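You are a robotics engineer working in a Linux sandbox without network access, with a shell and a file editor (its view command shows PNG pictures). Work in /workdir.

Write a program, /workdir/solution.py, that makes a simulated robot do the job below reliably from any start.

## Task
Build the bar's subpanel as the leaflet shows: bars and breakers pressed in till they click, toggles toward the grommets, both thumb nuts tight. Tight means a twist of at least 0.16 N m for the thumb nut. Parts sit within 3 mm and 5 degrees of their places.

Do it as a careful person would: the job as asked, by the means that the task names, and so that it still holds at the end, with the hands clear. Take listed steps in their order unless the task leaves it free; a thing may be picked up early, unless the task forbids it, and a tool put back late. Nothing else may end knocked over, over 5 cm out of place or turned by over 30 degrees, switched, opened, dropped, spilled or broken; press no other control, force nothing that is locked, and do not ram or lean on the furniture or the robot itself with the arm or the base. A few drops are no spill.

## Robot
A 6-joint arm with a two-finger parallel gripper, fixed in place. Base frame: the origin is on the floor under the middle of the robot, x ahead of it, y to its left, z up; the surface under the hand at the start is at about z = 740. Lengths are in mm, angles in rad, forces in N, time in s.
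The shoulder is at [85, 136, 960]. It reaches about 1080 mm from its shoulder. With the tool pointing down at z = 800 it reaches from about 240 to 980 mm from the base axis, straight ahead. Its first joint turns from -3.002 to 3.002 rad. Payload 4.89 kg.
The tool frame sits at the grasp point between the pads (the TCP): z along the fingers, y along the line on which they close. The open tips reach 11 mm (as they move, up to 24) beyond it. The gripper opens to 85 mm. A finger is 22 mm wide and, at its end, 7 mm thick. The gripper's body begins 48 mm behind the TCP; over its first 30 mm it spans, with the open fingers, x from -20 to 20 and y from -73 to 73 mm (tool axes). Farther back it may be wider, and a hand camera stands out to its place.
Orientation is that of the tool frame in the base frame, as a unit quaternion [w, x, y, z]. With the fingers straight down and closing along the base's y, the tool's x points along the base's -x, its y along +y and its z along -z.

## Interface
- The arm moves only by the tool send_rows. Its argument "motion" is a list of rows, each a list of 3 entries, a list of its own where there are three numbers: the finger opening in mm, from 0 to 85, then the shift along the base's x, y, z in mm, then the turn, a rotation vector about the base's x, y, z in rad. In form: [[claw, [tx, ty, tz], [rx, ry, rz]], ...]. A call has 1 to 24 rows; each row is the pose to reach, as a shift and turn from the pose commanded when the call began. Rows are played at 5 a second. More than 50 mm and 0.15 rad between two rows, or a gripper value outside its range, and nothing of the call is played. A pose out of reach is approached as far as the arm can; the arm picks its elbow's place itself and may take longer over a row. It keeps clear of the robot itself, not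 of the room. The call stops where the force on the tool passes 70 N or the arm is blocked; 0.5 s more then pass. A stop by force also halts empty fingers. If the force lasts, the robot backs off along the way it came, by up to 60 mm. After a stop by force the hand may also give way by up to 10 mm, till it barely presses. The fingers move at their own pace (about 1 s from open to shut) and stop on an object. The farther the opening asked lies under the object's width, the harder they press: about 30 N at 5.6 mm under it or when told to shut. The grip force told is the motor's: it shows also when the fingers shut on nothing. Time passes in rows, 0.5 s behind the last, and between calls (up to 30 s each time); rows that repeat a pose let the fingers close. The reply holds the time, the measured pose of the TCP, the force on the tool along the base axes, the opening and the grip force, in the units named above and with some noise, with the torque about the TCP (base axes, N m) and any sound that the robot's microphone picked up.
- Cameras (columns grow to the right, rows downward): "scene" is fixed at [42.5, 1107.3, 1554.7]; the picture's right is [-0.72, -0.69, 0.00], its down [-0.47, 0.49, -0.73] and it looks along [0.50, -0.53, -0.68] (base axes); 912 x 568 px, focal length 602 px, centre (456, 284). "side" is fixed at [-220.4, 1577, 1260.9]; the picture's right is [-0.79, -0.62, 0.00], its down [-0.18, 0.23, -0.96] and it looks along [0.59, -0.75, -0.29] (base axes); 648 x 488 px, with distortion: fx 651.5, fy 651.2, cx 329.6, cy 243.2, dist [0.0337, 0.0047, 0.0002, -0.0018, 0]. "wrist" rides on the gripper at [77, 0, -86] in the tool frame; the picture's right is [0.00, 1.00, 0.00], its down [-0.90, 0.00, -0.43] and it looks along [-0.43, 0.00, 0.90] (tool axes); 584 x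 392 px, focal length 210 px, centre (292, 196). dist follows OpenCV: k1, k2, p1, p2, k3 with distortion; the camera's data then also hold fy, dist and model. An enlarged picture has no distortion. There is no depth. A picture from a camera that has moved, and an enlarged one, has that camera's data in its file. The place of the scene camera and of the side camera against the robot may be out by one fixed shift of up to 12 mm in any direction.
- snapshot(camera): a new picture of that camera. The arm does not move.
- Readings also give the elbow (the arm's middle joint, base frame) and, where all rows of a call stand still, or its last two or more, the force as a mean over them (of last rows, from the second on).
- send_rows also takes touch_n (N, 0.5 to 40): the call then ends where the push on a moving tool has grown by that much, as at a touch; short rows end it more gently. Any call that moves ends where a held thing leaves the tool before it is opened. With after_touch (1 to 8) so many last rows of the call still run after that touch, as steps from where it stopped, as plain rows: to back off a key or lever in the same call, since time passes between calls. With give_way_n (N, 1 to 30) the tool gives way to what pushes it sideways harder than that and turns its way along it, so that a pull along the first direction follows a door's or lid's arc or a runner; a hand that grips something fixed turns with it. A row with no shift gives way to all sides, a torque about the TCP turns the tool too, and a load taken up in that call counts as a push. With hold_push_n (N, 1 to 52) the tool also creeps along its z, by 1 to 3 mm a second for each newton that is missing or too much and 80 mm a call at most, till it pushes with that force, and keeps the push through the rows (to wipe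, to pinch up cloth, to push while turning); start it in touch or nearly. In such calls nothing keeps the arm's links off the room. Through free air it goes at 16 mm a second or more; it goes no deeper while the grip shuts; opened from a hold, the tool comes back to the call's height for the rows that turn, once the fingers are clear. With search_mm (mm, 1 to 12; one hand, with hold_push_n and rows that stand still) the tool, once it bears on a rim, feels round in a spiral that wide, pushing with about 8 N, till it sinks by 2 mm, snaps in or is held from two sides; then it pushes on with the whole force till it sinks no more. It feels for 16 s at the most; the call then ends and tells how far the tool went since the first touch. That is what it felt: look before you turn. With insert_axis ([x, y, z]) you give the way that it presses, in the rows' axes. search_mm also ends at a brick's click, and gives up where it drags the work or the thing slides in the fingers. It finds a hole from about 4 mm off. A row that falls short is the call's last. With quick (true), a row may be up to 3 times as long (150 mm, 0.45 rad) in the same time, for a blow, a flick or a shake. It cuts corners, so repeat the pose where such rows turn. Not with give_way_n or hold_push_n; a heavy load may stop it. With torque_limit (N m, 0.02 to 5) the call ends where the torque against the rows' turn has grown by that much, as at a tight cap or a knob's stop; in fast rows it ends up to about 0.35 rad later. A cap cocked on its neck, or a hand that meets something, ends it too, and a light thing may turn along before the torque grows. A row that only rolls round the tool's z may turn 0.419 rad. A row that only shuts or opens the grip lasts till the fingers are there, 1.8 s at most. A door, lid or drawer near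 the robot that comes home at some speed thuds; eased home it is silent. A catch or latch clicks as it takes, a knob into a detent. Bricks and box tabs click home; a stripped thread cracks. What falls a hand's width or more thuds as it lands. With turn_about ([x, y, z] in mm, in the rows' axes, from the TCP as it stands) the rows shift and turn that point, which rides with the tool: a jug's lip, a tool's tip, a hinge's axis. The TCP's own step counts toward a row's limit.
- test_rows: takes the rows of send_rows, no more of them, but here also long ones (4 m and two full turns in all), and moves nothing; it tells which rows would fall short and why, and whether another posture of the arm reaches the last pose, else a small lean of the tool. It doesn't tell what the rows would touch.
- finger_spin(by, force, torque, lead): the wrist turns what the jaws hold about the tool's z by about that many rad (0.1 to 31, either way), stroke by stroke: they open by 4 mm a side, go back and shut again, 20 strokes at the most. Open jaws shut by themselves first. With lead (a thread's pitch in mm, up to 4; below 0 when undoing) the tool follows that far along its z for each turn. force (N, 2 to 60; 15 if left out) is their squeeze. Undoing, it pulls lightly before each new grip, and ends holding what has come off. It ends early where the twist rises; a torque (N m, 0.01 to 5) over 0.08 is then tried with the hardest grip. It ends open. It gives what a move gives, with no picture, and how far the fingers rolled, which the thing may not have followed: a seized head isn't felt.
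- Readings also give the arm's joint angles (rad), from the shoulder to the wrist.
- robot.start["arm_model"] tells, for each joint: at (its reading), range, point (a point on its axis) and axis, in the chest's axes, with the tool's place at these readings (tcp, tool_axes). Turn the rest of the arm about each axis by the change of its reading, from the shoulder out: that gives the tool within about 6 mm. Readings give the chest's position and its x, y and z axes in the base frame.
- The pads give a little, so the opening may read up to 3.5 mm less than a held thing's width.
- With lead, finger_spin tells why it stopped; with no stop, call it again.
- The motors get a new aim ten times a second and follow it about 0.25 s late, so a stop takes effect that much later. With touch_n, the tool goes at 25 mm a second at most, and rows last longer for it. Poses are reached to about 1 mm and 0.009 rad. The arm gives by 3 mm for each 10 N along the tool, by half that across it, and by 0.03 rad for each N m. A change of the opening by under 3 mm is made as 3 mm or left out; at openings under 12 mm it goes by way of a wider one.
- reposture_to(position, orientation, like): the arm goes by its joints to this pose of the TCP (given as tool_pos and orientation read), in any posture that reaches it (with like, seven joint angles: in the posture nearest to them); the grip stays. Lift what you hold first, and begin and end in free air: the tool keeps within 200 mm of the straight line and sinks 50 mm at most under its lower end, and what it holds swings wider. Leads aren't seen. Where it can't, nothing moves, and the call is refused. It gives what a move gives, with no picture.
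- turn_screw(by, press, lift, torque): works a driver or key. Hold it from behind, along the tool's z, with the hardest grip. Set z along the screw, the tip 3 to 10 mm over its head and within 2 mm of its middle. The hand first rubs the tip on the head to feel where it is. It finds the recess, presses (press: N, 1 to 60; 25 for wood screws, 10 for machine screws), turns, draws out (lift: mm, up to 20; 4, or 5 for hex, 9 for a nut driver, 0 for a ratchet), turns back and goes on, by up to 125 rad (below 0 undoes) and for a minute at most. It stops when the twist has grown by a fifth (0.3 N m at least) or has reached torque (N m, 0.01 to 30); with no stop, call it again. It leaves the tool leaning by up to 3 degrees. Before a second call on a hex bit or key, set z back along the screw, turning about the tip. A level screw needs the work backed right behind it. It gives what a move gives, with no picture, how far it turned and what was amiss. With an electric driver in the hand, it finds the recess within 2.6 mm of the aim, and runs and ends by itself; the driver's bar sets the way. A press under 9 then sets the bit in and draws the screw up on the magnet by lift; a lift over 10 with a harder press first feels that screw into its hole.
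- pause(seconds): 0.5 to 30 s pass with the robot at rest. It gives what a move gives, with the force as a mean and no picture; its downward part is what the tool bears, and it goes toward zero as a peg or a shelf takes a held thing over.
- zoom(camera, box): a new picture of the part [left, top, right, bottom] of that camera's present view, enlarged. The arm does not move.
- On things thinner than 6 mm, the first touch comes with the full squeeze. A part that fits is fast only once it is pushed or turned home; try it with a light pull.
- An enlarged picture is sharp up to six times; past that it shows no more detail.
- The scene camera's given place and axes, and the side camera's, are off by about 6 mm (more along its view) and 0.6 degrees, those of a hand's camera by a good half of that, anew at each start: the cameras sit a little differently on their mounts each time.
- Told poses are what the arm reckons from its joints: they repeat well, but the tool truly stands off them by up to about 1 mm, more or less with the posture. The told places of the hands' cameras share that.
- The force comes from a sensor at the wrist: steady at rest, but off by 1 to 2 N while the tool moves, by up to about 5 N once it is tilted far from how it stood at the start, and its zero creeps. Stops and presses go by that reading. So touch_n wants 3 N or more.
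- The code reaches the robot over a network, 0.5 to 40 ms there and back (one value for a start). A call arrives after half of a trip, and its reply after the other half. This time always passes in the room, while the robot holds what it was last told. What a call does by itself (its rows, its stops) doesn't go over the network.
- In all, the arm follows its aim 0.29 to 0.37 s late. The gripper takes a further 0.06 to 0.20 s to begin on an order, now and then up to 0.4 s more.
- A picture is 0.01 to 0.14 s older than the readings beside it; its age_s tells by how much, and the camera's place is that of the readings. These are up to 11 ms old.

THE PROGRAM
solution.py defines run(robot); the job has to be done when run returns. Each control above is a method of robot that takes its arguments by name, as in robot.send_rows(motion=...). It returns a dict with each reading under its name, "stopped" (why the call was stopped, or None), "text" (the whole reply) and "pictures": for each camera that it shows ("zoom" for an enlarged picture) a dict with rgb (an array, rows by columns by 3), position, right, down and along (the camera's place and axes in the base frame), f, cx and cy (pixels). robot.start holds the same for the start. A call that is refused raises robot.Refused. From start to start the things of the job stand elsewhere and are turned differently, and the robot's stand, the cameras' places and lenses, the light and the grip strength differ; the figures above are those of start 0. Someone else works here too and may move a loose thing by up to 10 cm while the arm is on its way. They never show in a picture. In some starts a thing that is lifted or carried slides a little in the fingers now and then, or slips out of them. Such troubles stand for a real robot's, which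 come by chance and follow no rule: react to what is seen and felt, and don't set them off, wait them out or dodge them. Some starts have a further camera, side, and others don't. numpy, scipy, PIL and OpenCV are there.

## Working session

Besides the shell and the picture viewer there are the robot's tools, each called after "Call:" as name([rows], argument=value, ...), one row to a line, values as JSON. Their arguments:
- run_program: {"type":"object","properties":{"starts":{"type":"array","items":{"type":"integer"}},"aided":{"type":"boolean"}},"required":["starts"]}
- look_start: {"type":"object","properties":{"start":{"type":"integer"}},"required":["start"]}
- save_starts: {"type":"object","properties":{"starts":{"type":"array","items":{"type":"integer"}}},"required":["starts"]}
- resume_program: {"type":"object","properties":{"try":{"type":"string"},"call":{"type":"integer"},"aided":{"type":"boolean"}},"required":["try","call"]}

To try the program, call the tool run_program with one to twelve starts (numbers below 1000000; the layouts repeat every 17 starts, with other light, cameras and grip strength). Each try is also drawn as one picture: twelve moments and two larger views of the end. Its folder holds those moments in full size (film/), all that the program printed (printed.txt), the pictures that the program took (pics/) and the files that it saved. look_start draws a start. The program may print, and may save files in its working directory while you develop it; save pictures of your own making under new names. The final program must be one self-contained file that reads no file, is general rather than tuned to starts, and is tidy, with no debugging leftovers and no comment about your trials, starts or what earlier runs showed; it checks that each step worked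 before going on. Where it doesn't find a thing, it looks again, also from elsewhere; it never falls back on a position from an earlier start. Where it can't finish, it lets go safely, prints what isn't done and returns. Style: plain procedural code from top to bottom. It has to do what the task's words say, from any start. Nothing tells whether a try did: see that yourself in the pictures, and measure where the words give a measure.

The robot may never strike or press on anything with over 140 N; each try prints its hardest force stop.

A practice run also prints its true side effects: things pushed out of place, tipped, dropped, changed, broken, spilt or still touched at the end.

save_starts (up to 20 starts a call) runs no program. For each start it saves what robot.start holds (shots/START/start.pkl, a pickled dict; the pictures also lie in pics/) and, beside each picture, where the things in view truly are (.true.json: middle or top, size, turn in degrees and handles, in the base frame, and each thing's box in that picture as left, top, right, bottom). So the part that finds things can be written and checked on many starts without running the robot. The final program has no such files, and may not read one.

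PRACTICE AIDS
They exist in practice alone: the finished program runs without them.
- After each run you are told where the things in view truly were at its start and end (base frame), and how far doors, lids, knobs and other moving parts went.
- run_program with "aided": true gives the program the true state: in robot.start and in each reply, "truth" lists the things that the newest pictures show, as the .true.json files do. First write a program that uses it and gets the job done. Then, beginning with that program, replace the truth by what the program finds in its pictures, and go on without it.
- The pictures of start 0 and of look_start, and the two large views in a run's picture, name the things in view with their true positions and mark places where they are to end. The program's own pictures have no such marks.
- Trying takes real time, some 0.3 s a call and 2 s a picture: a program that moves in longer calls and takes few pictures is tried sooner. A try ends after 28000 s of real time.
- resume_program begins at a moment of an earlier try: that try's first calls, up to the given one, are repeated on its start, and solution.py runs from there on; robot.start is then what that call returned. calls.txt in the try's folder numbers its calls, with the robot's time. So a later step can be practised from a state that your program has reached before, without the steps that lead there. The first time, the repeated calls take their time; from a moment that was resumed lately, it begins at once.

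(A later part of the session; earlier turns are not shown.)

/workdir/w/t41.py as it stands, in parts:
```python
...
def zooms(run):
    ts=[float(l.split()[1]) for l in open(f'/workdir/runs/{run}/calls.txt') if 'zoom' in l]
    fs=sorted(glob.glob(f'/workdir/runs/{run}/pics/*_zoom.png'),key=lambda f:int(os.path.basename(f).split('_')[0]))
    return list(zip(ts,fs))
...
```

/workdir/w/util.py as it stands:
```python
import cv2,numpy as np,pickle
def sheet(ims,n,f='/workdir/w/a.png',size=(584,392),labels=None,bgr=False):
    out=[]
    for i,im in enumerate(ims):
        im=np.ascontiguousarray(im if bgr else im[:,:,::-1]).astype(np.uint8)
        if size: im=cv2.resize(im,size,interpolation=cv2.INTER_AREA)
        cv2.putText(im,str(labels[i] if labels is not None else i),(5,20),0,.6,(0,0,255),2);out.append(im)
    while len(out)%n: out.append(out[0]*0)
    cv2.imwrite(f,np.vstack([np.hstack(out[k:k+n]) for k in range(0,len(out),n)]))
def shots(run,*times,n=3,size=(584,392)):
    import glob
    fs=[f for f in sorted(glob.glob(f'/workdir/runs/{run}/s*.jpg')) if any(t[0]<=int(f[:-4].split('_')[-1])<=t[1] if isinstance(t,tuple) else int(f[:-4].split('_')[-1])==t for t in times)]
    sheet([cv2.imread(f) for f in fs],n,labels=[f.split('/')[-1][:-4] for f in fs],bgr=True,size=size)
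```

Call:
run_program(starts=[164,165,166,167,168,169,170,171])

```text
start 164: the program ran to its end; ended at 1901 s after 839 calls; force stops 0; side effects: none; picture: runs/030_start164/film.png
truly, at the start (base frame, mm): cable grommet middle [760.0, -343.0, 755.0], turned -156.0 degrees; cable grommet middle [766.0, -467.0, 755.0], turned 15.0 degrees; subpanel cover middle [896.0, -409.0, 762.0], turned -82.0 degrees; main breaker middle [392.0, -316.0, 765.0], turned -2.0 degrees; red breaker middle [369.0, -510.0, 752.0], turned 121.0 degrees; blue breaker middle [264.0, -541.0, 752.0], turned -171.0 degrees; yellow breaker middle [286.0, -342.0, 752.0], turned -164.0 degrees; blue breaker middle [451.0, -406.0, 752.0], turned -50.0 degrees; red breaker middle [332.0, -655.0, 752.0], turned -58.0 degrees; neutral bar middle [541.0, -341.0, 746.0], turned -75.0 degrees; ground bar middle [688.0, -316.0, 746.0], turned -179.0 degrees; thumb nut middle [491.0, -592.0, 750.0], turned -89.0 degrees; thumb nut middle [708.0, -379.0, 751.0], turned 64.0 degrees
truly, at the end (base frame, mm): cable grommet middle [575.0, -437.0, 781.0], turned 180.0 degrees; cable grommet middle [675.0, -436.0, 781.0], turned 0.0 degrees; subpanel cover middle [625.0, -516.0, 806.0], turned 0.0 degrees; main breaker middle [688.0, -515.0, 786.0], turned 180.0 degrees; red breaker middle [650.0, -515.0, 786.0], turned 180.0 degrees; blue breaker middle [574.0, -515.0, 786.0], turned 180.0 degrees; yellow breaker middle [599.0, -515.0, 786.0], turned -180.0 degrees; blue breaker middle [625.0, -515.0, 786.0], turned 180.0 degrees; red breaker middle [549.0, -515.0, 786.0], turned -179.0 degrees; neutral bar middle [675.0, -575.0, 783.0], turned 180.0 degrees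; ground bar middle [575.0, -575.0, 783.0], turned 0.0 degrees; thumb nut middle [727.0, -515.0, 815.0], turned -43.0 degrees; thumb nut middle [523.0, -515.0, 815.0], turned -92.0 degrees; subpanel leaflet middle [651.0, -737.0, 873.0], turned 180.0 degrees; green plug middle [177.0, -602.0, 746.0], turned 180.0 degrees; black plug middle [167.0, -370.0, 746.0], turned 180.0 degrees
Trying again: the red breaker slipped out of the fingers
Trying again: the red breaker slipped out of the fingers
Trying again: the red breaker slipped out of the fingers
Trying again: the thumb nut slipped out of the fingers
The subpanel is built.

start 165: the program ran to its end; ended at 1900 s after 852 calls; force stops 0; side effects: none; picture: runs/030_start165/film.png
truly, at the start (base frame, mm): cable grommet middle [701.0, -398.0, 755.0], turned 46.0 degrees; cable grommet middle [710.0, -237.0, 755.0], turned -158.0 degrees; subpanel cover middle [419.0, -556.0, 762.0], turned 127.0 degrees; main breaker middle [805.0, -335.0, 765.0], turned -104.0 degrees; red breaker middle [927.0, -142.0, 752.0], turned 162.0 degrees; blue breaker middle [641.0, -175.0, 752.0], turned -105.0 degrees; yellow breaker middle [788.0, -29.0, 752.0], turned -12.0 degrees; blue breaker middle [786.0, -178.0, 752.0], turned 120.0 degrees; red breaker middle [688.0, -107.0, 752.0], turned -136.0 degrees; neutral bar middle [864.0, -229.0, 746.0], turned 67.0 degrees; ground bar middle [750.0, -381.0, 746.0], turned 120.0 degrees; thumb nut middle [710.0, -474.0, 751.0], turned -107.0 degrees; thumb nut middle [435.0, -383.0, 751.0], turned -11.0 degrees; subpanel leaflet middle [408.0, -160.0, 873.0], turned 45.0 degrees
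truly, at the end (base frame, mm): cable grommet middle [663.0, -345.0, 781.0], turned 45.0 degrees; cable grommet middle [593.0, -417.0, 781.0], turned -135.0 degrees; subpanel cover middle [573.0, -325.0, 806.0], turned 45.0 degrees; main breaker middle [528.0, -370.0, 786.0], turned 45.0 degrees; red breaker middle [555.0, -343.0, 786.0], turned 45.0 degrees; blue breaker middle [609.0, -289.0, 786.0], turned 45.0 degrees; yellow breaker middle [591.0, -307.0, 786.0], turned 45.0 degrees; blue breaker middle [573.0, -325.0, 786.0], turned 45.0 degrees; red breaker middle [627.0, -271.0, 786.0], turned 45.0 degrees; neutral bar middle [495.0, -318.0, 783.0], turned 45.0 degrees; ground bar middle [566.0, -247.0, 783.0], turned -135.0 degrees; thumb nut middle [501.0, -397.0, 815.0], turned -98.0 degrees; thumb nut middle [645.0, -253.0, 815.0], turned 161.0 degrees; subpanel leaflet middle [408.0, -160.0, 873.0], turned 45.0 degrees; green plug middle [828.0, 53.0, 746.0], turned 45.0 degrees; cover rest middle [419.0, -556.0, 746.0], turned 37.0 degrees
Trying again: the bar slipped out of the fingers
Trying again: the bar slipped out of the fingers
Trying again: the yellow breaker slipped out of the fingers
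The subpanel is built.

start 166: the program ran to its end; ended at 1983 s after 831 calls; force stops 0; side effects: none; picture: runs/030_start166/film.png
truly, at the start (base frame, mm): cable grommet middle [619.0, 775.0, 755.0], turned -17.0 degrees; cable grommet middle [428.0, 479.0, 755.0], turned 98.0 degrees; subpanel cover middle [604.0, 893.0, 762.0], turned 5.0 degrees; main breaker middle [448.0, 554.0, 765.0], turned -165.0 degrees; red breaker middle [464.0, 341.0, 752.0], turned -61.0 degrees; blue breaker middle [728.0, 275.0, 752.0], turned 116.0 degrees; yellow breaker middle [482.0, 259.0, 752.0], turned -74.0 degrees; blue breaker middle [421.0, 411.0, 752.0], turned 126.0 degrees; red breaker middle [682.0, 399.0, 752.0], turned 116.0 degrees; neutral bar middle [481.0, 691.0, 746.0], turned 48.0 degrees; ground bar middle [484.0, 746.0, 746.0], turned -6.0 degrees; thumb nut middle [547.0, 466.0, 751.0], turned 152.0 degrees; thumb nut middle [574.0, 365.0, 751.0], turned -172.0 degrees
truly, at the end (base frame, mm): cable grommet middle [536.0, 575.0, 781.0], turned -90.0 degrees; cable grommet middle [536.0, 675.0, 781.0], turned -90.0 degrees; subpanel cover middle [615.0, 624.0, 806.0], turned -90.0 degrees; main breaker middle [615.0, 688.0, 786.0], turned -90.0 degrees; red breaker middle [615.0, 549.0, 786.0], turned -89.0 degrees; blue breaker middle [615.0, 574.0, 786.0], turned -90.0 degrees; yellow breaker middle [615.0, 600.0, 786.0], turned -90.0 degrees; blue breaker middle [615.0, 625.0, 786.0], turned -90.0 degrees; red breaker middle [615.0, 650.0, 786.0], turned -90.0 degrees; neutral bar middle [675.0, 675.0, 783.0], turned 90.0 degrees; ground bar middle [675.0, 575.0, 783.0], turned -90.0 degrees; thumb nut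 middle [615.0, 727.0, 815.0], turned -52.0 degrees; thumb nut middle [615.0, 523.0, 815.0], turned -112.0 degrees; subpanel leaflet middle [845.0, 589.0, 873.0], turned -91.0 degrees; green plug middle [702.0, 177.0, 746.0], turned -90.0 degrees; cover rest middle [604.0, 893.0, 746.0], turned -85.0 degrees
Trying again: the fingers missed the bar
The subpanel is built.

start 167: the program ran to its end; ended at 1992 s after 879 calls; force stops 0; side effects: none; picture: runs/030_start167/film.png
truly, at the start (base frame, mm): cable grommet middle [593.0, 270.0, 755.0], turned -164.0 degrees; cable grommet middle [747.0, 161.0, 755.0], turned 148.0 degrees; subpanel cover middle [755.0, 638.0, 762.0], turned -17.0 degrees; main breaker middle [655.0, 152.0, 765.0], turned -57.0 degrees; red breaker middle [1003.0, 51.0, 752.0], turned -158.0 degrees; blue breaker middle [840.0, 188.0, 774.0], turned -68.0 degrees; yellow breaker middle [882.0, 14.0, 752.0], turned 169.0 degrees; blue breaker middle [744.0, 41.0, 752.0], turned 91.0 degrees; red breaker middle [895.0, 98.0, 752.0], turned -23.0 degrees; neutral bar middle [607.0, 473.0, 746.0], turned -49.0 degrees; ground bar middle [703.0, 473.0, 746.0], turned -151.0 degrees; thumb nut middle [614.0, 369.0, 751.0], turned 178.0 degrees; thumb nut middle [672.0, 287.0, 751.0], turned -58.0 degrees
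truly, at the end (base frame, mm): cable grommet middle [737.0, 325.0, 781.0], turned 90.0 degrees; cable grommet middle [737.0, 425.0, 781.0], turned -90.0 degrees; subpanel cover middle [815.0, 376.0, 806.0], turned -90.0 degrees; main breaker middle [815.0, 439.0, 786.0], turned -90.0 degrees; red breaker middle [815.0, 299.0, 786.0], turned -90.0 degrees; blue breaker middle [815.0, 375.0, 786.0], turned -90.0 degrees; yellow breaker middle [815.0, 350.0, 786.0], turned -90.0 degrees; blue breaker middle [815.0, 324.0, 786.0], turned -90.0 degrees; red breaker middle [815.0, 400.0, 786.0], turned -90.0 degrees; neutral bar middle [875.0, 425.0, 783.0], turned -90.0 degrees; ground bar middle [875.0, 325.0, 783.0], turned 90.0 degrees; thumb nut middle [815.0, 273.0, 815.0], turned 176.0 degrees; thumb nut middle [815.0, 477.0, 815.0], turned -126.0 degrees; subpanel leaflet middle [1042.0, 434.0, 873.0], turned -88.0 degrees; green plug middle [902.0, -73.0, 746.0], turned -90.0 degrees; cover rest middle [755.0, 638.0, 746.0], turned -107.0 degrees
Trying again: the fingers missed the bar
Trying again: the red breaker slipped out of the fingers
Trying again: the yellow breaker slipped out of the fingers
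Trying again: the red breaker slipped out of the fingers
Trying again: the thumb nut slipped out of the fingers
The subpanel is built.

start 168: the program ran to its end; ended at 1502 s after 709 calls; force stops 0; side effects: none; picture: runs/030_start168/film.png
truly, at the start (base frame, mm): cable grommet middle [807.0, -99.0, 755.0], turned -26.0 degrees; cable grommet middle [904.0, -103.0, 755.0], turned 178.0 degrees; subpanel cover middle [1069.0, 262.0, 762.0], turned -71.0 degrees; main breaker middle [679.0, -147.0, 765.0], turned -30.0 degrees; red breaker middle [622.0, -191.0, 774.0], turned 44.0 degrees; blue breaker middle [791.0, 115.0, 752.0], turned 174.0 degrees; yellow breaker middle [778.0, -260.0, 752.0], turned -42.0 degrees; blue breaker middle [726.0, -23.0, 752.0], turned 29.0 degrees; red breaker middle [586.0, -6.0, 752.0], turned 59.0 degrees; neutral bar middle [716.0, 166.0, 746.0], turned -25.0 degrees; ground bar middle [701.0, 71.0, 746.0], turned -131.0 degrees; thumb nut middle [572.0, -101.0, 751.0], turned -68.0 degrees; thumb nut middle [857.0, 240.0, 751.0], turned 33.0 degrees; black plug middle [486.0, -179.0, 746.0], turned -135.0 degrees
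truly, at the end (base frame, mm): cable grommet middle [891.0, 134.0, 781.0], turned -135.0 degrees; cable grommet middle [822.0, 62.0, 781.0], turned 45.0 degrees; subpanel cover middle [913.0, 43.0, 806.0], turned -135.0 degrees; main breaker middle [957.0, 88.0, 786.0], turned -135.0 degrees; red breaker middle [930.0, 61.0, 786.0], turned -135.0 degrees; blue breaker middle [912.0, 43.0, 786.0], turned -135.0 degrees; yellow breaker middle [894.0, 25.0, 786.0], turned -135.0 degrees; blue breaker middle [876.0, 7.0, 786.0], turned -135.0 degrees; red breaker middle [858.0, -11.0, 786.0], turned -135.0 degrees; neutral bar middle [990.0, 36.0, 783.0], turned 45.0 degrees; ground bar middle [919.0, -35.0, 783.0], turned 45.0 degrees; thumb nut middle [840.0, -29.0, 815.0], turned 143.0 degrees; thumb nut middle [984.0, 115.0, 815.0], turned 11.0 degrees; subpanel leaflet middle [1077.0, -122.0, 873.0], turned -135.0 degrees; green plug middle [657.0, -336.0, 746.0], turned -135.0 degrees; cover rest middle [1085.0, 240.0, 746.0], turned -140.0 degrees
The subpanel is built.

start 169: the program ran to its end; ended at 1731 s after 793 calls; force stops 0; side effects: none; picture: runs/030_start169/film.png
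truly, at the start (base frame, mm): cable grommet middle [524.0, -383.0, 755.0], turned 58.0 degrees; cable grommet middle [657.0, -413.0, 755.0], turned -27.0 degrees; subpanel cover middle [879.0, -614.0, 762.0], turned -84.0 degrees; main breaker middle [484.0, -460.0, 765.0], turned -55.0 degrees; red breaker middle [265.0, -487.0, 752.0], turned 14.0 degrees; blue breaker middle [342.0, -758.0, 752.0], turned 77.0 degrees; yellow breaker middle [376.0, -525.0, 752.0], turned -27.0 degrees; blue breaker middle [245.0, -706.0, 752.0], turned -151.0 degrees; red breaker middle [386.0, -649.0, 752.0], turned -142.0 degrees; neutral bar middle [611.0, -484.0, 746.0], turned -8.0 degrees; ground bar middle [694.0, -508.0, 746.0], turned 36.0 degrees; thumb nut middle [917.0, -447.0, 751.0], turned 122.0 degrees; thumb nut middle [260.0, -595.0, 750.0], turned -73.0 degrees; black plug middle [167.0, -470.0, 746.0], turned -180.0 degrees
truly, at the end (base frame, mm): cable grommet middle [675.0, -537.0, 781.0], turned -180.0 degrees; cable grommet middle [575.0, -537.0, 781.0], turned -1.0 degrees; subpanel cover middle [625.0, -614.0, 806.0], turned 0.0 degrees; main breaker middle [689.0, -615.0, 786.0], turned 180.0 degrees; red breaker middle [650.0, -615.0, 786.0], turned 180.0 degrees; blue breaker middle [625.0, -615.0, 786.0], turned -180.0 degrees; yellow breaker middle [600.0, -615.0, 786.0], turned 180.0 degrees; blue breaker middle [574.0, -615.0, 786.0], turned -180.0 degrees; red breaker middle [549.0, -615.0, 786.0], turned -180.0 degrees; neutral bar middle [675.0, -675.0, 783.0], turned -180.0 degrees; ground bar middle [575.0, -675.0, 783.0], turned -180.0 degrees; thumb nut middle [523.0, -615.0, 815.0], turned -85.0 degrees; thumb nut middle [727.0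, -615.0, 815.0], turned -2.0 degrees; subpanel leaflet middle [625.0, -849.0, 873.0], turned -180.0 degrees; green plug middle [177.0, -702.0, 746.0], turned 180.0 degrees; cover rest middle [879.0, -614.0, 746.0], turned -174.0 degrees
Trying again: the fingers met something beside the part
The subpanel is built.

start 170: the program ran to its end; ended at 1743 s after 804 calls; force stops 0; side effects: none; picture: runs/030_start170/film.png
truly, at the start (base frame, mm): cable grommet middle [437.0, 711.0, 755.0], turned 111.0 degrees; cable grommet middle [481.0, 475.0, 755.0], turned -57.0 degrees; subpanel cover middle [514.0, 906.0, 762.0], turned -3.0 degrees; main breaker middle [634.0, 387.0, 765.0], turned 79.0 degrees; red breaker middle [428.0, 559.0, 752.0], turned 60.0 degrees; blue breaker middle [425.0, 314.0, 752.0], turned -123.0 degrees; yellow breaker middle [526.0, 361.0, 752.0], turned 114.0 degrees; blue breaker middle [414.0, 426.0, 752.0], turned 95.0 degrees; red breaker middle [660.0, 442.0, 752.0], turned -99.0 degrees; neutral bar middle [533.0, 493.0, 746.0], turned 106.0 degrees; ground bar middle [529.0, 781.0, 746.0], turned 153.0 degrees; thumb nut middle [487.0, 716.0, 751.0], turned 40.0 degrees; thumb nut middle [748.0, 407.0, 751.0], turned -96.0 degrees; black plug middle [470.0, 167.0, 746.0], turned -90.0 degrees; yellow plug middle [505.0, 87.0, 746.0], turned -90.0 degrees; green plug middle [702.0, 177.0, 746.0], turned -90.0 degrees
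truly, at the end (base frame, mm): cable grommet middle [536.0, 575.0, 781.0], turned -90.0 degrees; cable grommet middle [537.0, 675.0, 781.0], turned -90.0 degrees; subpanel cover middle [614.0, 625.0, 806.0], turned 90.0 degrees; main breaker middle [615.0, 688.0, 786.0], turned -90.0 degrees; red breaker middle [615.0, 549.0, 786.0], turned -90.0 degrees; blue breaker middle [615.0, 574.0, 786.0], turned -90.0 degrees; yellow breaker middle [615.0, 600.0, 786.0], turned -90.0 degrees; blue breaker middle [615.0, 625.0, 786.0], turned -90.0 degrees; red breaker middle [615.0, 650.0, 786.0], turned -90.0 degrees; neutral bar middle [675.0, 675.0, 783.0], turned 90.0 degrees; ground bar middle [675.0, 575.0, 783.0], turned -90.0 degrees; thumb nut middle [615.0, 727.0, 815.0], turned 45.0 degrees; thumb nut middle [615.0, 523.0, 815.0], turned 16.0 degrees; subpanel leaflet middle [827.0, 658.0, 873.0], turned -89.0 degrees; green plug middle [702.0, 177.0, 746.0], turned -90.0 degrees; black plug middle [470.0, 167.0, 746.0], turned -90.0 degrees
Trying again: the bar slipped out of the fingers
The subpanel is built.

start 171: the program ran to its end; ended at 2010 s after 873 calls; force stops 0; side effects: none; picture: runs/030_start171/film.png
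truly, at the start (base frame, mm): cable grommet middle [784.0, -332.0, 755.0], turned -77.0 degrees; cable grommet middle [731.0, -337.0, 755.0], turned 72.0 degrees; subpanel cover middle [881.0, -455.0, 762.0], turned -175.0 degrees; main breaker middle [472.0, -408.0, 765.0], turned -75.0 degrees; red breaker middle [348.0, -475.0, 752.0], turned 100.0 degrees; blue breaker middle [442.0, -533.0, 774.0], turned -163.0 degrees; yellow breaker middle [283.0, -640.0, 752.0], turned -5.0 degrees; blue breaker middle [363.0, -649.0, 752.0], turned -144.0 degrees; red breaker middle [623.0, -409.0, 752.0], turned 118.0 degrees; neutral bar middle [457.0, -659.0, 746.0], turned 133.0 degrees; ground bar middle [720.0, -408.0, 746.0], turned 109.0 degrees; thumb nut middle [384.0, -555.0, 751.0], turned 76.0 degrees; thumb nut middle [223.0, -470.0, 751.0], turned -166.0 degrees; black plug middle [167.0, -420.0, 746.0], turned -180.0 degrees; yellow plug middle [87.0, -455.0, 746.0], turned -180.0 degrees; green plug middle [177.0, -652.0, 746.0], turned 180.0 degrees
truly, at the end (base frame, mm): cable grommet middle [675.0, -487.0, 781.0], turned 0.0 degrees; cable grommet middle [575.0, -487.0, 781.0], turned 0.0 degrees; subpanel cover middle [625.0, -566.0, 806.0], turned 180.0 degrees; main breaker middle [689.0, -565.0, 786.0], turned -180.0 degrees; red breaker middle [650.0, -565.0, 786.0], turned -180.0 degrees; blue breaker middle [625.0, -565.0, 786.0], turned -180.0 degrees; yellow breaker middle [600.0, -565.0, 786.0], turned -180.0 degrees; blue breaker middle [574.0, -565.0, 786.0], turned -180.0 degrees; red breaker middle [549.0, -565.0, 786.0], turned -180.0 degrees; ground bar middle [575.0, -625.0, 783.0], turned 0.0 degrees; thumb nut middle [523.0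, -565.0, 815.0], turned -118.0 degrees; thumb nut middle [727.0, -565.0, 815.0], turned -37.0 degrees; subpanel leaflet middle [625.0, -799.0, 873.0], turned 180.0 degrees; green plug middle [177.0, -652.0, 746.0], turned 180.0 degrees; black plug middle [167.0, -420.0, 746.0], turned -180.0 degrees; cover rest middle [887.0, -438.0, 746.0], turned -178.0 degrees
Trying again: the yellow breaker slipped out of the fingers
Trying again: the thumb nut slipped out of the fingers
Trying again: the thumb nut slipped out of the fingers
Trying again: the thumb nut slipped out of the fingers
Trying again: the thumb nut slipped out of the fingers
The subpanel is built.
```

```bash
cd /workdir && md5sum solution.py w/final_029.py && ls runs/030_start171 && grep -n "finger_spin" runs/030_start171/calls.txt | cut -c1-260; echo; cat runs/029_start*/printed.txt runs/030_start*/printed.txt | sed -E 's/the (red |blue |yellow |main )?(breaker|bar|grommet|thumb nut|cover)/PART/' | sort | uniq -c; grep -l slipped runs/029_start*/printed.txt runs/030_start*/printed.txt | wc -l; cat w/t41.py
```

```text
a091aa5e61f9a61b08888514860b3918  solution.py
a091aa5e61f9a61b08888514860b3918  w/final_029.py
calls.txt
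film
film.png
pics
printed.txt
solution.py
720:720 1412.6 s finger_spin
723:723 1467.5 s finger_spin
726:726 1522.6 s finger_spin
731:731 1540.3 s finger_spin
732:732 1552.2 s finger_spin
853:853 1866.5 s finger_spin
857:857 1917.5 s finger_spin
861:861 1968.2 s finger_spin
866:866 1990.8 s finger_spin
867:867 2003.0 s finger_spin

     16 The subpanel is built.
      1 Trying again: PART is not where it was
     30 Trying again: PART slipped out of the fingers
      1 Trying again: the fingers met something beside the part
      5 Trying again: the fingers missed PART
10
from util import *
import sys,json,glob,os
def zooms(run):
    ts=[float(l.split()[1]) for l in open(f'/workdir/runs/{run}/calls.txt') if 'zoom' in l]
    fs=sorted(glob.glob(f'/workdir/runs/{run}/pics/*_zoom.png'),key=lambda f:int(os.path.basename(f).split('_')[0]))
    return list(zip(ts,fs))
if __name__=='__main__':
  ims=[];lab=[]
  for run in sys.argv[1:]:
    Z=zooms(run)
    for t in [float(l.split()[1]) for l in open(f'/workdir/runs/{run}/calls.txt') if 'pause' in l]:
        k=max(i for i,z in enumerate(Z) if z[0]<=t)
        for z in Z[k-1:k+2]: ims.append(cv2.imread(z[1]));lab.append(f'{run[-3:]} {z[0]:.0f} (slip {t:.0f})')
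  sheet(ims,6,labels=lab,bgr=True,size=(292,196))
```

View /workdir/runs/030_start171/film.png

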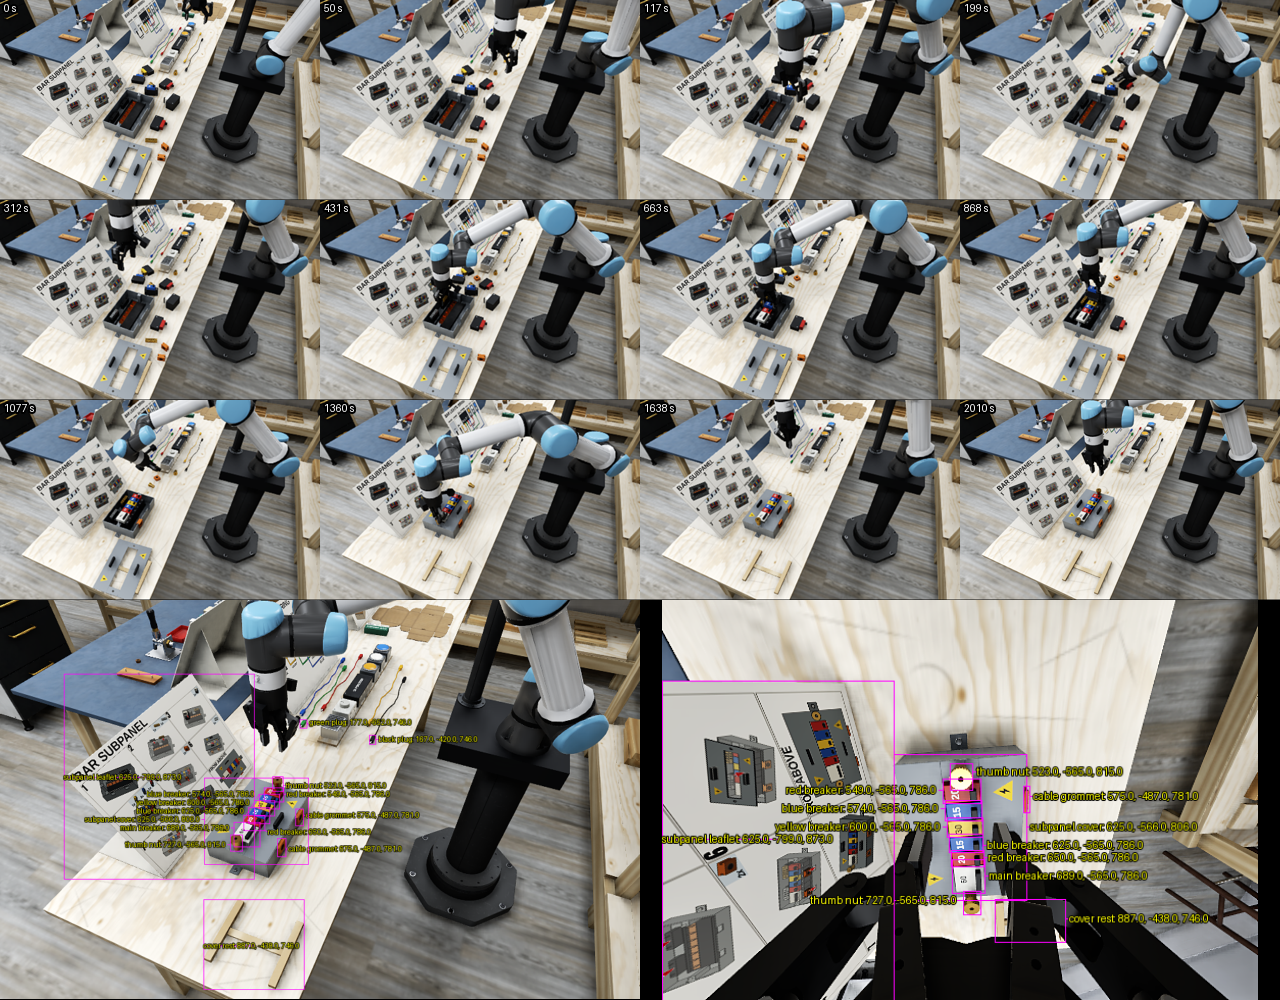

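```bash
cd /workdir/w && cat > t50.py <<'EOF'
from t41 import *
Z=zooms('030_start171')
print([round(t) for t,_ in Z if 950<t<1350])
sel=[z for z in Z if 1040<z[0]<1300][:12]
sheet([cv2.imread(f) for _,f in sel],4,labels=[f'{t:.0f}' for t,_ in sel],bgr=True,size=(438,294))
import collections
L=[l.split() for l in open('/workdir/runs/030_start169/calls.txt')]
Z=zooms('030_start169')
print([round(t) for t,_ in Z])
EOF
OMP_NUM_THREADS=1 python3 t50.py; awk '{print $2, $4}' ../runs/030_start169/calls.txt | awk '{if($2=="send_rows"){n++} else {if(n>=11) print "n="n" until "$1; n=0}}' | head -40
```

```text
[953, 971, 977, 988, 1018, 1021, 1026, 1034, 1040, 1063, 1071, 1077, 1095, 1111, 1122, 1124, 1145, 1152, 1160, 1172, 1174, 1188, 1195, 1202, 1221, 1226, 1239, 1246, 1249, 1251, 1255, 1293, 1307, 1327, 1342, 1345]
[5, 6, 11, 15, 22, 26, 31, 31, 32, 33, 35, 35, 37, 38, 40, 40, 41, 42, 44, 44, 46, 47, 49, 49, 50, 52, 54, 54, 56, 57, 59, 59, 61, 62, 64, 64, 65, 67, 68, 68, 70, 71, 74, 74, 75, 76, 106, 111, 116, 123, 138, 156, 170, 187, 207, 227, 230, 248, 268, 279, 289, 304, 328, 342, 356, 370, 373, 392, 407, 411, 415, 429, 443, 458, 462, 480, 486, 493, 508, 522, 533, 538, 553, 560, 567, 588, 593, 606, 622, 640, 654, 669, 674, 689, 695, 705, 725, 744, 759, 764, 779, 786, 794, 810, 824, 841, 860, 872, 876, 892, 899, 906, 922, 936, 948, 952, 968, 975, 984, 1005, 1008, 1028, 1035, 1040, 1052, 1054, 1060, 1082, 1102, 1106, 1117, 1146, 1149, 1162, 1169, 1176, 1190, 1204, 1218, 1220, 1230, 1434, 1439, 1448, 1461, 1478, 1492, 1510, 1524, 1527, 1537, 1728]
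n=11 until 248.3
n=12 until 267.6
n=11 until 391.9
n=12 until 588.3
n=11 until 1028.3
n=11 until 1081.8
n=11 until 1101.8
```

View /workdir/w/a.png

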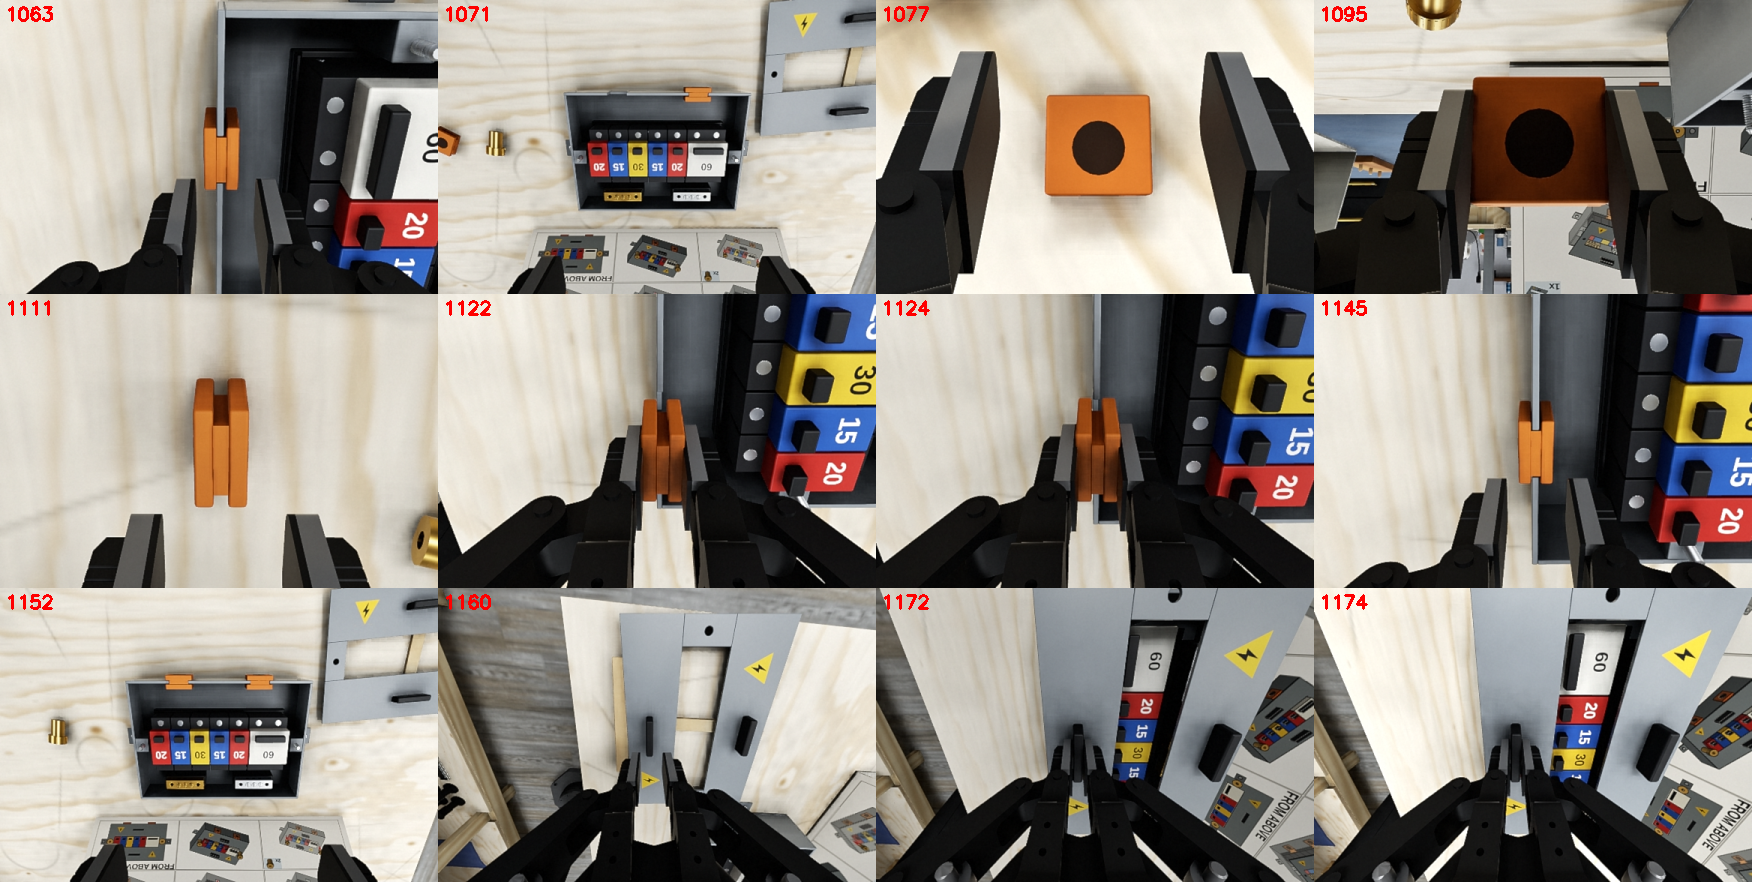

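```bash
cd /workdir/w && cat > t51.py <<'EOF'
from t41 import *
Z=zooms('030_start169')
sel=[z for z in Z if 100<z[0]<310]
sheet([cv2.imread(f) for _,f in sel],4,labels=[f'{t:.0f}' for t,_ in sel],bgr=True,size=(438,294))
EOF
OMP_NUM_THREADS=1 python3 t51.py; awk '$2>100 && $2<160' ../runs/030_start169/calls.txt | tr '\n' ';'
```

```text
84 105.1 s send_rows;85 106.1 s send_rows;86 106.1 s zoom;87 111.0 s send_rows;88 111.0 s zoom;89 115.9 s send_rows;90 115.9 s zoom;91 118.4 s send_rows;92 123.0 s send_rows;93 123.1 s zoom;94 131.6 s send_rows;95 136.7 s send_rows;96 137.9 s send_rows;97 137.9 s zoom;98 139.2 s send_rows;99 142.8 s send_rows;100 143.9 s send_rows;101 144.9 s send_rows;102 146.0 s send_rows;103 147.9 s send_rows;104 149.1 s send_rows;105 151.0 s send_rows;106 155.9 s send_rows;107 155.9 s zoom;108 157.0 s send_rows;
```

View /workdir/w/a.png

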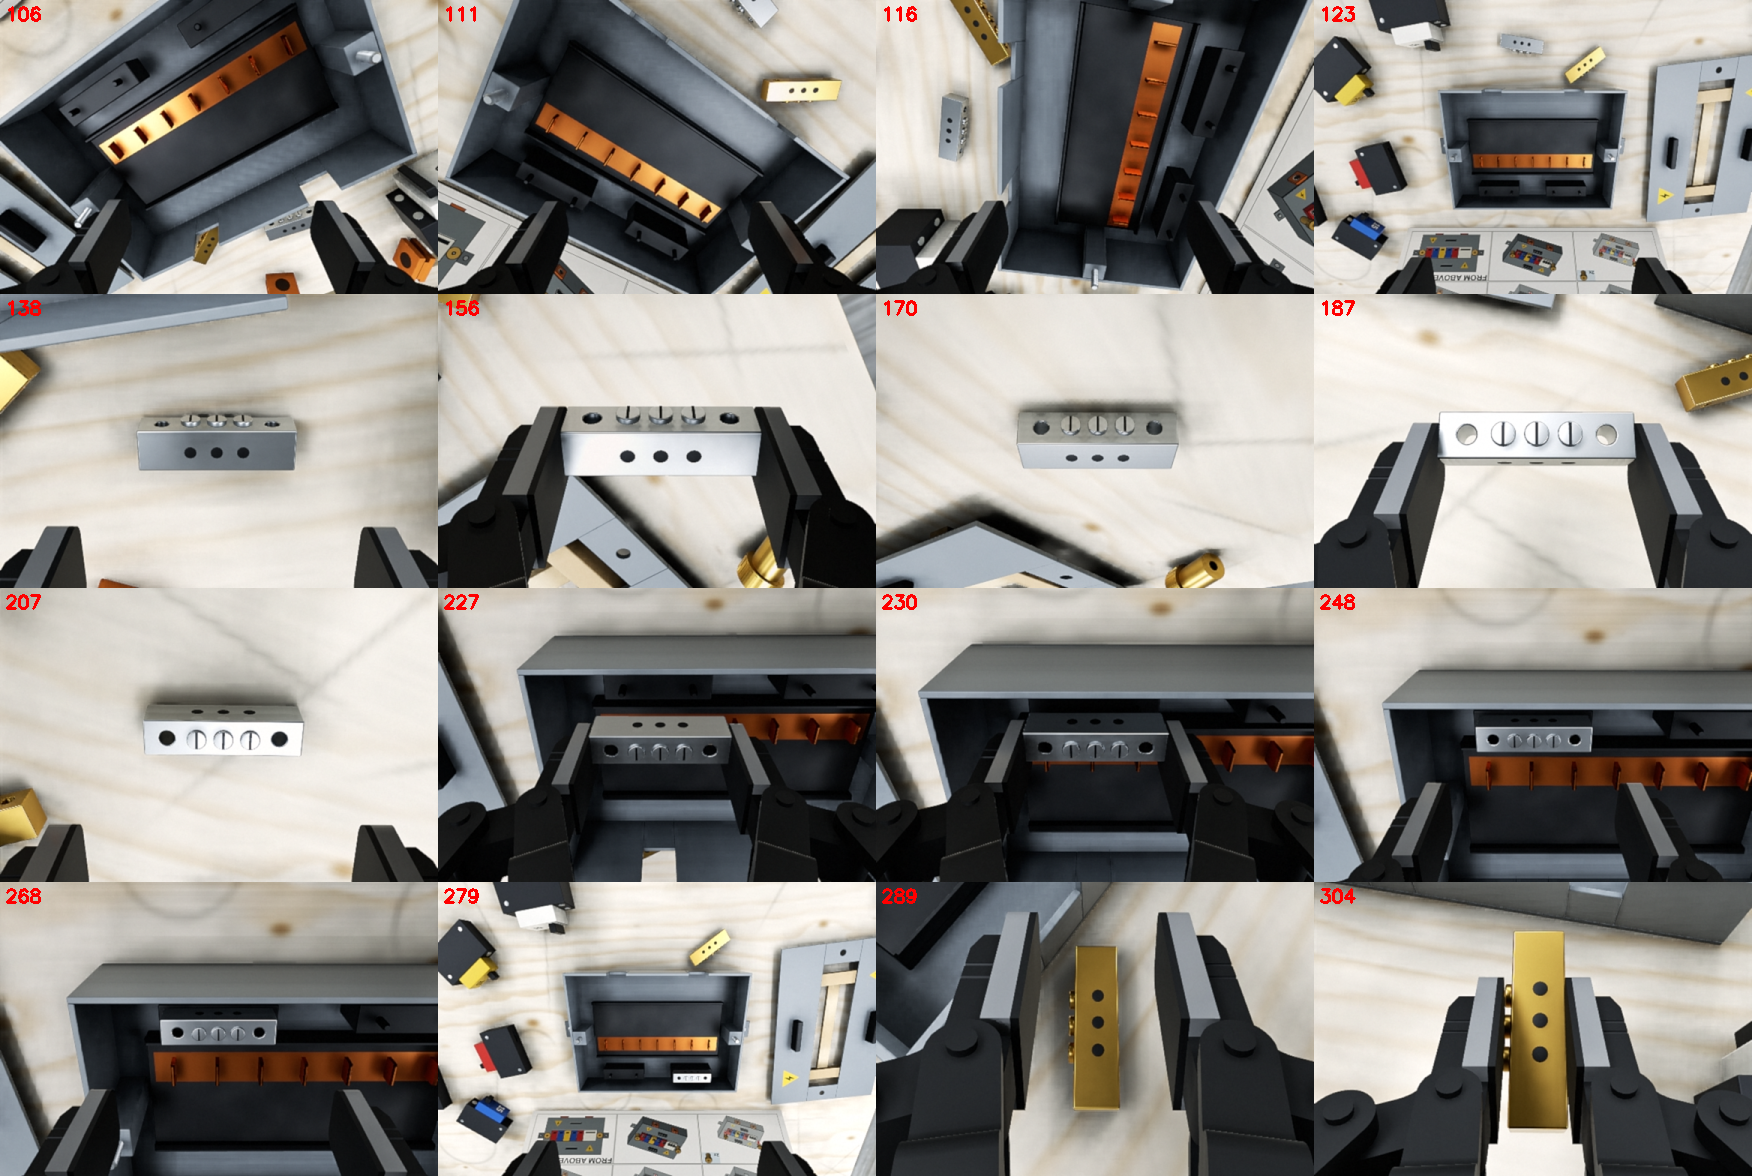

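```bash
cd /workdir/w && cat > t51.py <<'EOF'
from t41 import *
Z=zooms('030_start169')
sel=[z for z in Z if 1425<z[0]<1540]
sheet([cv2.imread(f) for _,f in sel],4,labels=[f'{t:.0f}' for t,_ in sel],bgr=True,size=(438,294),f='/workdir/w/b.png')
sel=[z for z in Z if 385<z[0]<470 or 1000<z[0]<1120]
sheet([cv2.imread(f) for _,f in sel],5,labels=[f'{t:.0f}' for t,_ in sel],bgr=True,size=(350,235))
EOF
OMP_NUM_THREADS=1 python3 t51.py
```

```text
(no output)
```

View /workdir/w/a.png

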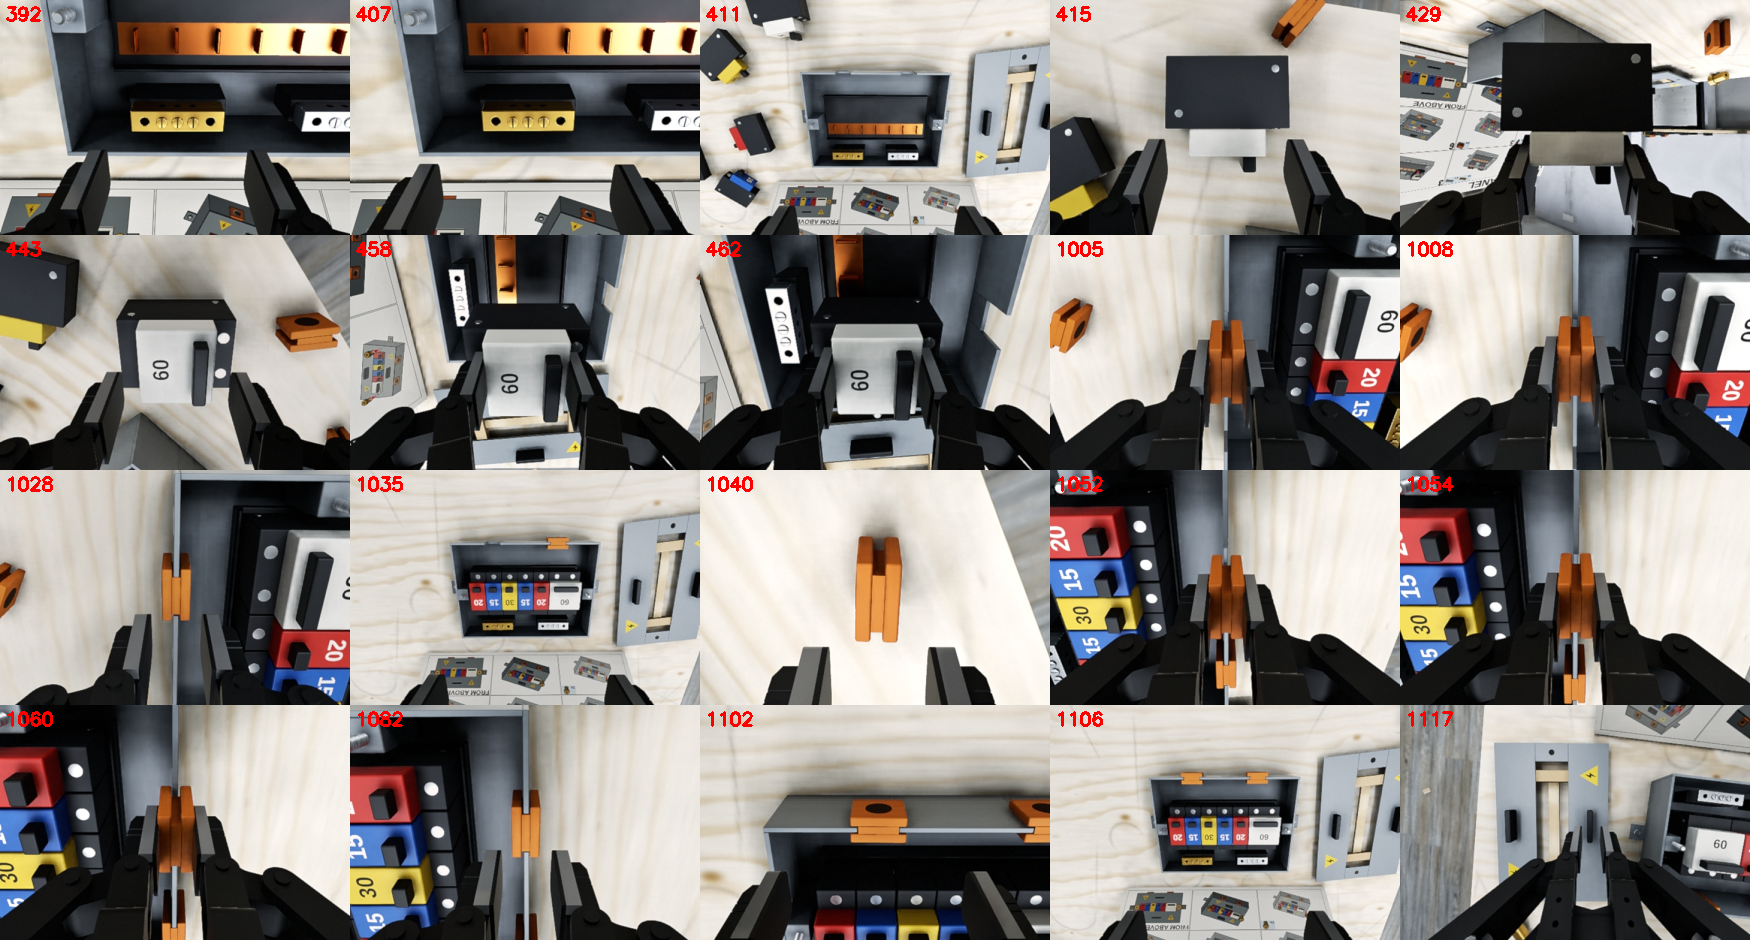

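```bash
cd /workdir/w && cat > t51.py <<'EOF'
from t41 import *
Z=zooms('030_start169')
sel=[z for z in Z if 555<z[0]<660]
sheet([cv2.imread(f) for _,f in sel],4,labels=[f'{t:.0f}' for t,_ in sel],bgr=True,size=(400,268))
EOF
OMP_NUM_THREADS=1 python3 t51.py; awk '$2>560 && $2<610' ../runs/030_start169/calls.txt | tr '\n' ';'
```

```text
331 566.2 s send_rows;332 567.2 s send_rows;333 567.3 s zoom;334 568.5 s send_rows;335 571.5 s send_rows;336 572.8 s send_rows;337 574.0 s send_rows;338 575.2 s send_rows;339 576.5 s send_rows;340 577.7 s send_rows;341 579.0 s send_rows;342 580.2 s send_rows;343 581.6 s send_rows;344 583.4 s send_rows;345 588.3 s send_rows;346 588.3 s zoom;347 593.2 s send_rows;348 593.2 s zoom;349 598.3 s send_rows;350 603.3 s send_rows;351 606.2 s send_rows;352 606.2 s zoom;
```

View /workdir/w/a.png

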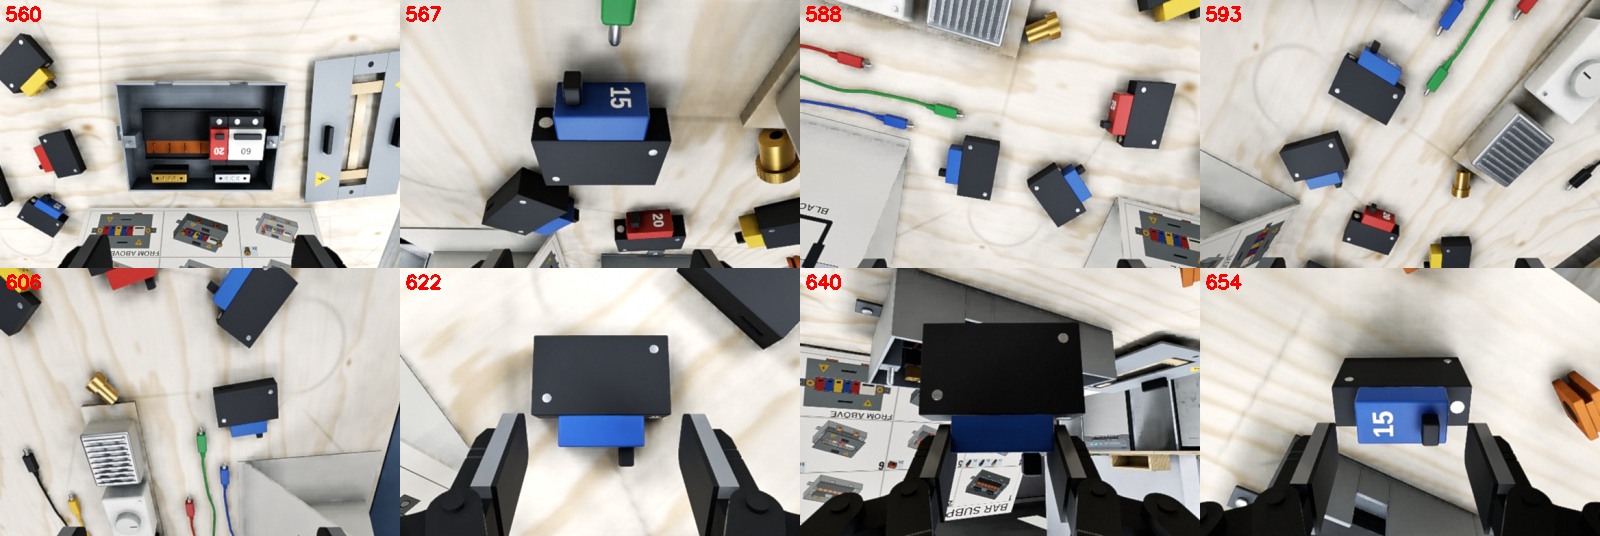

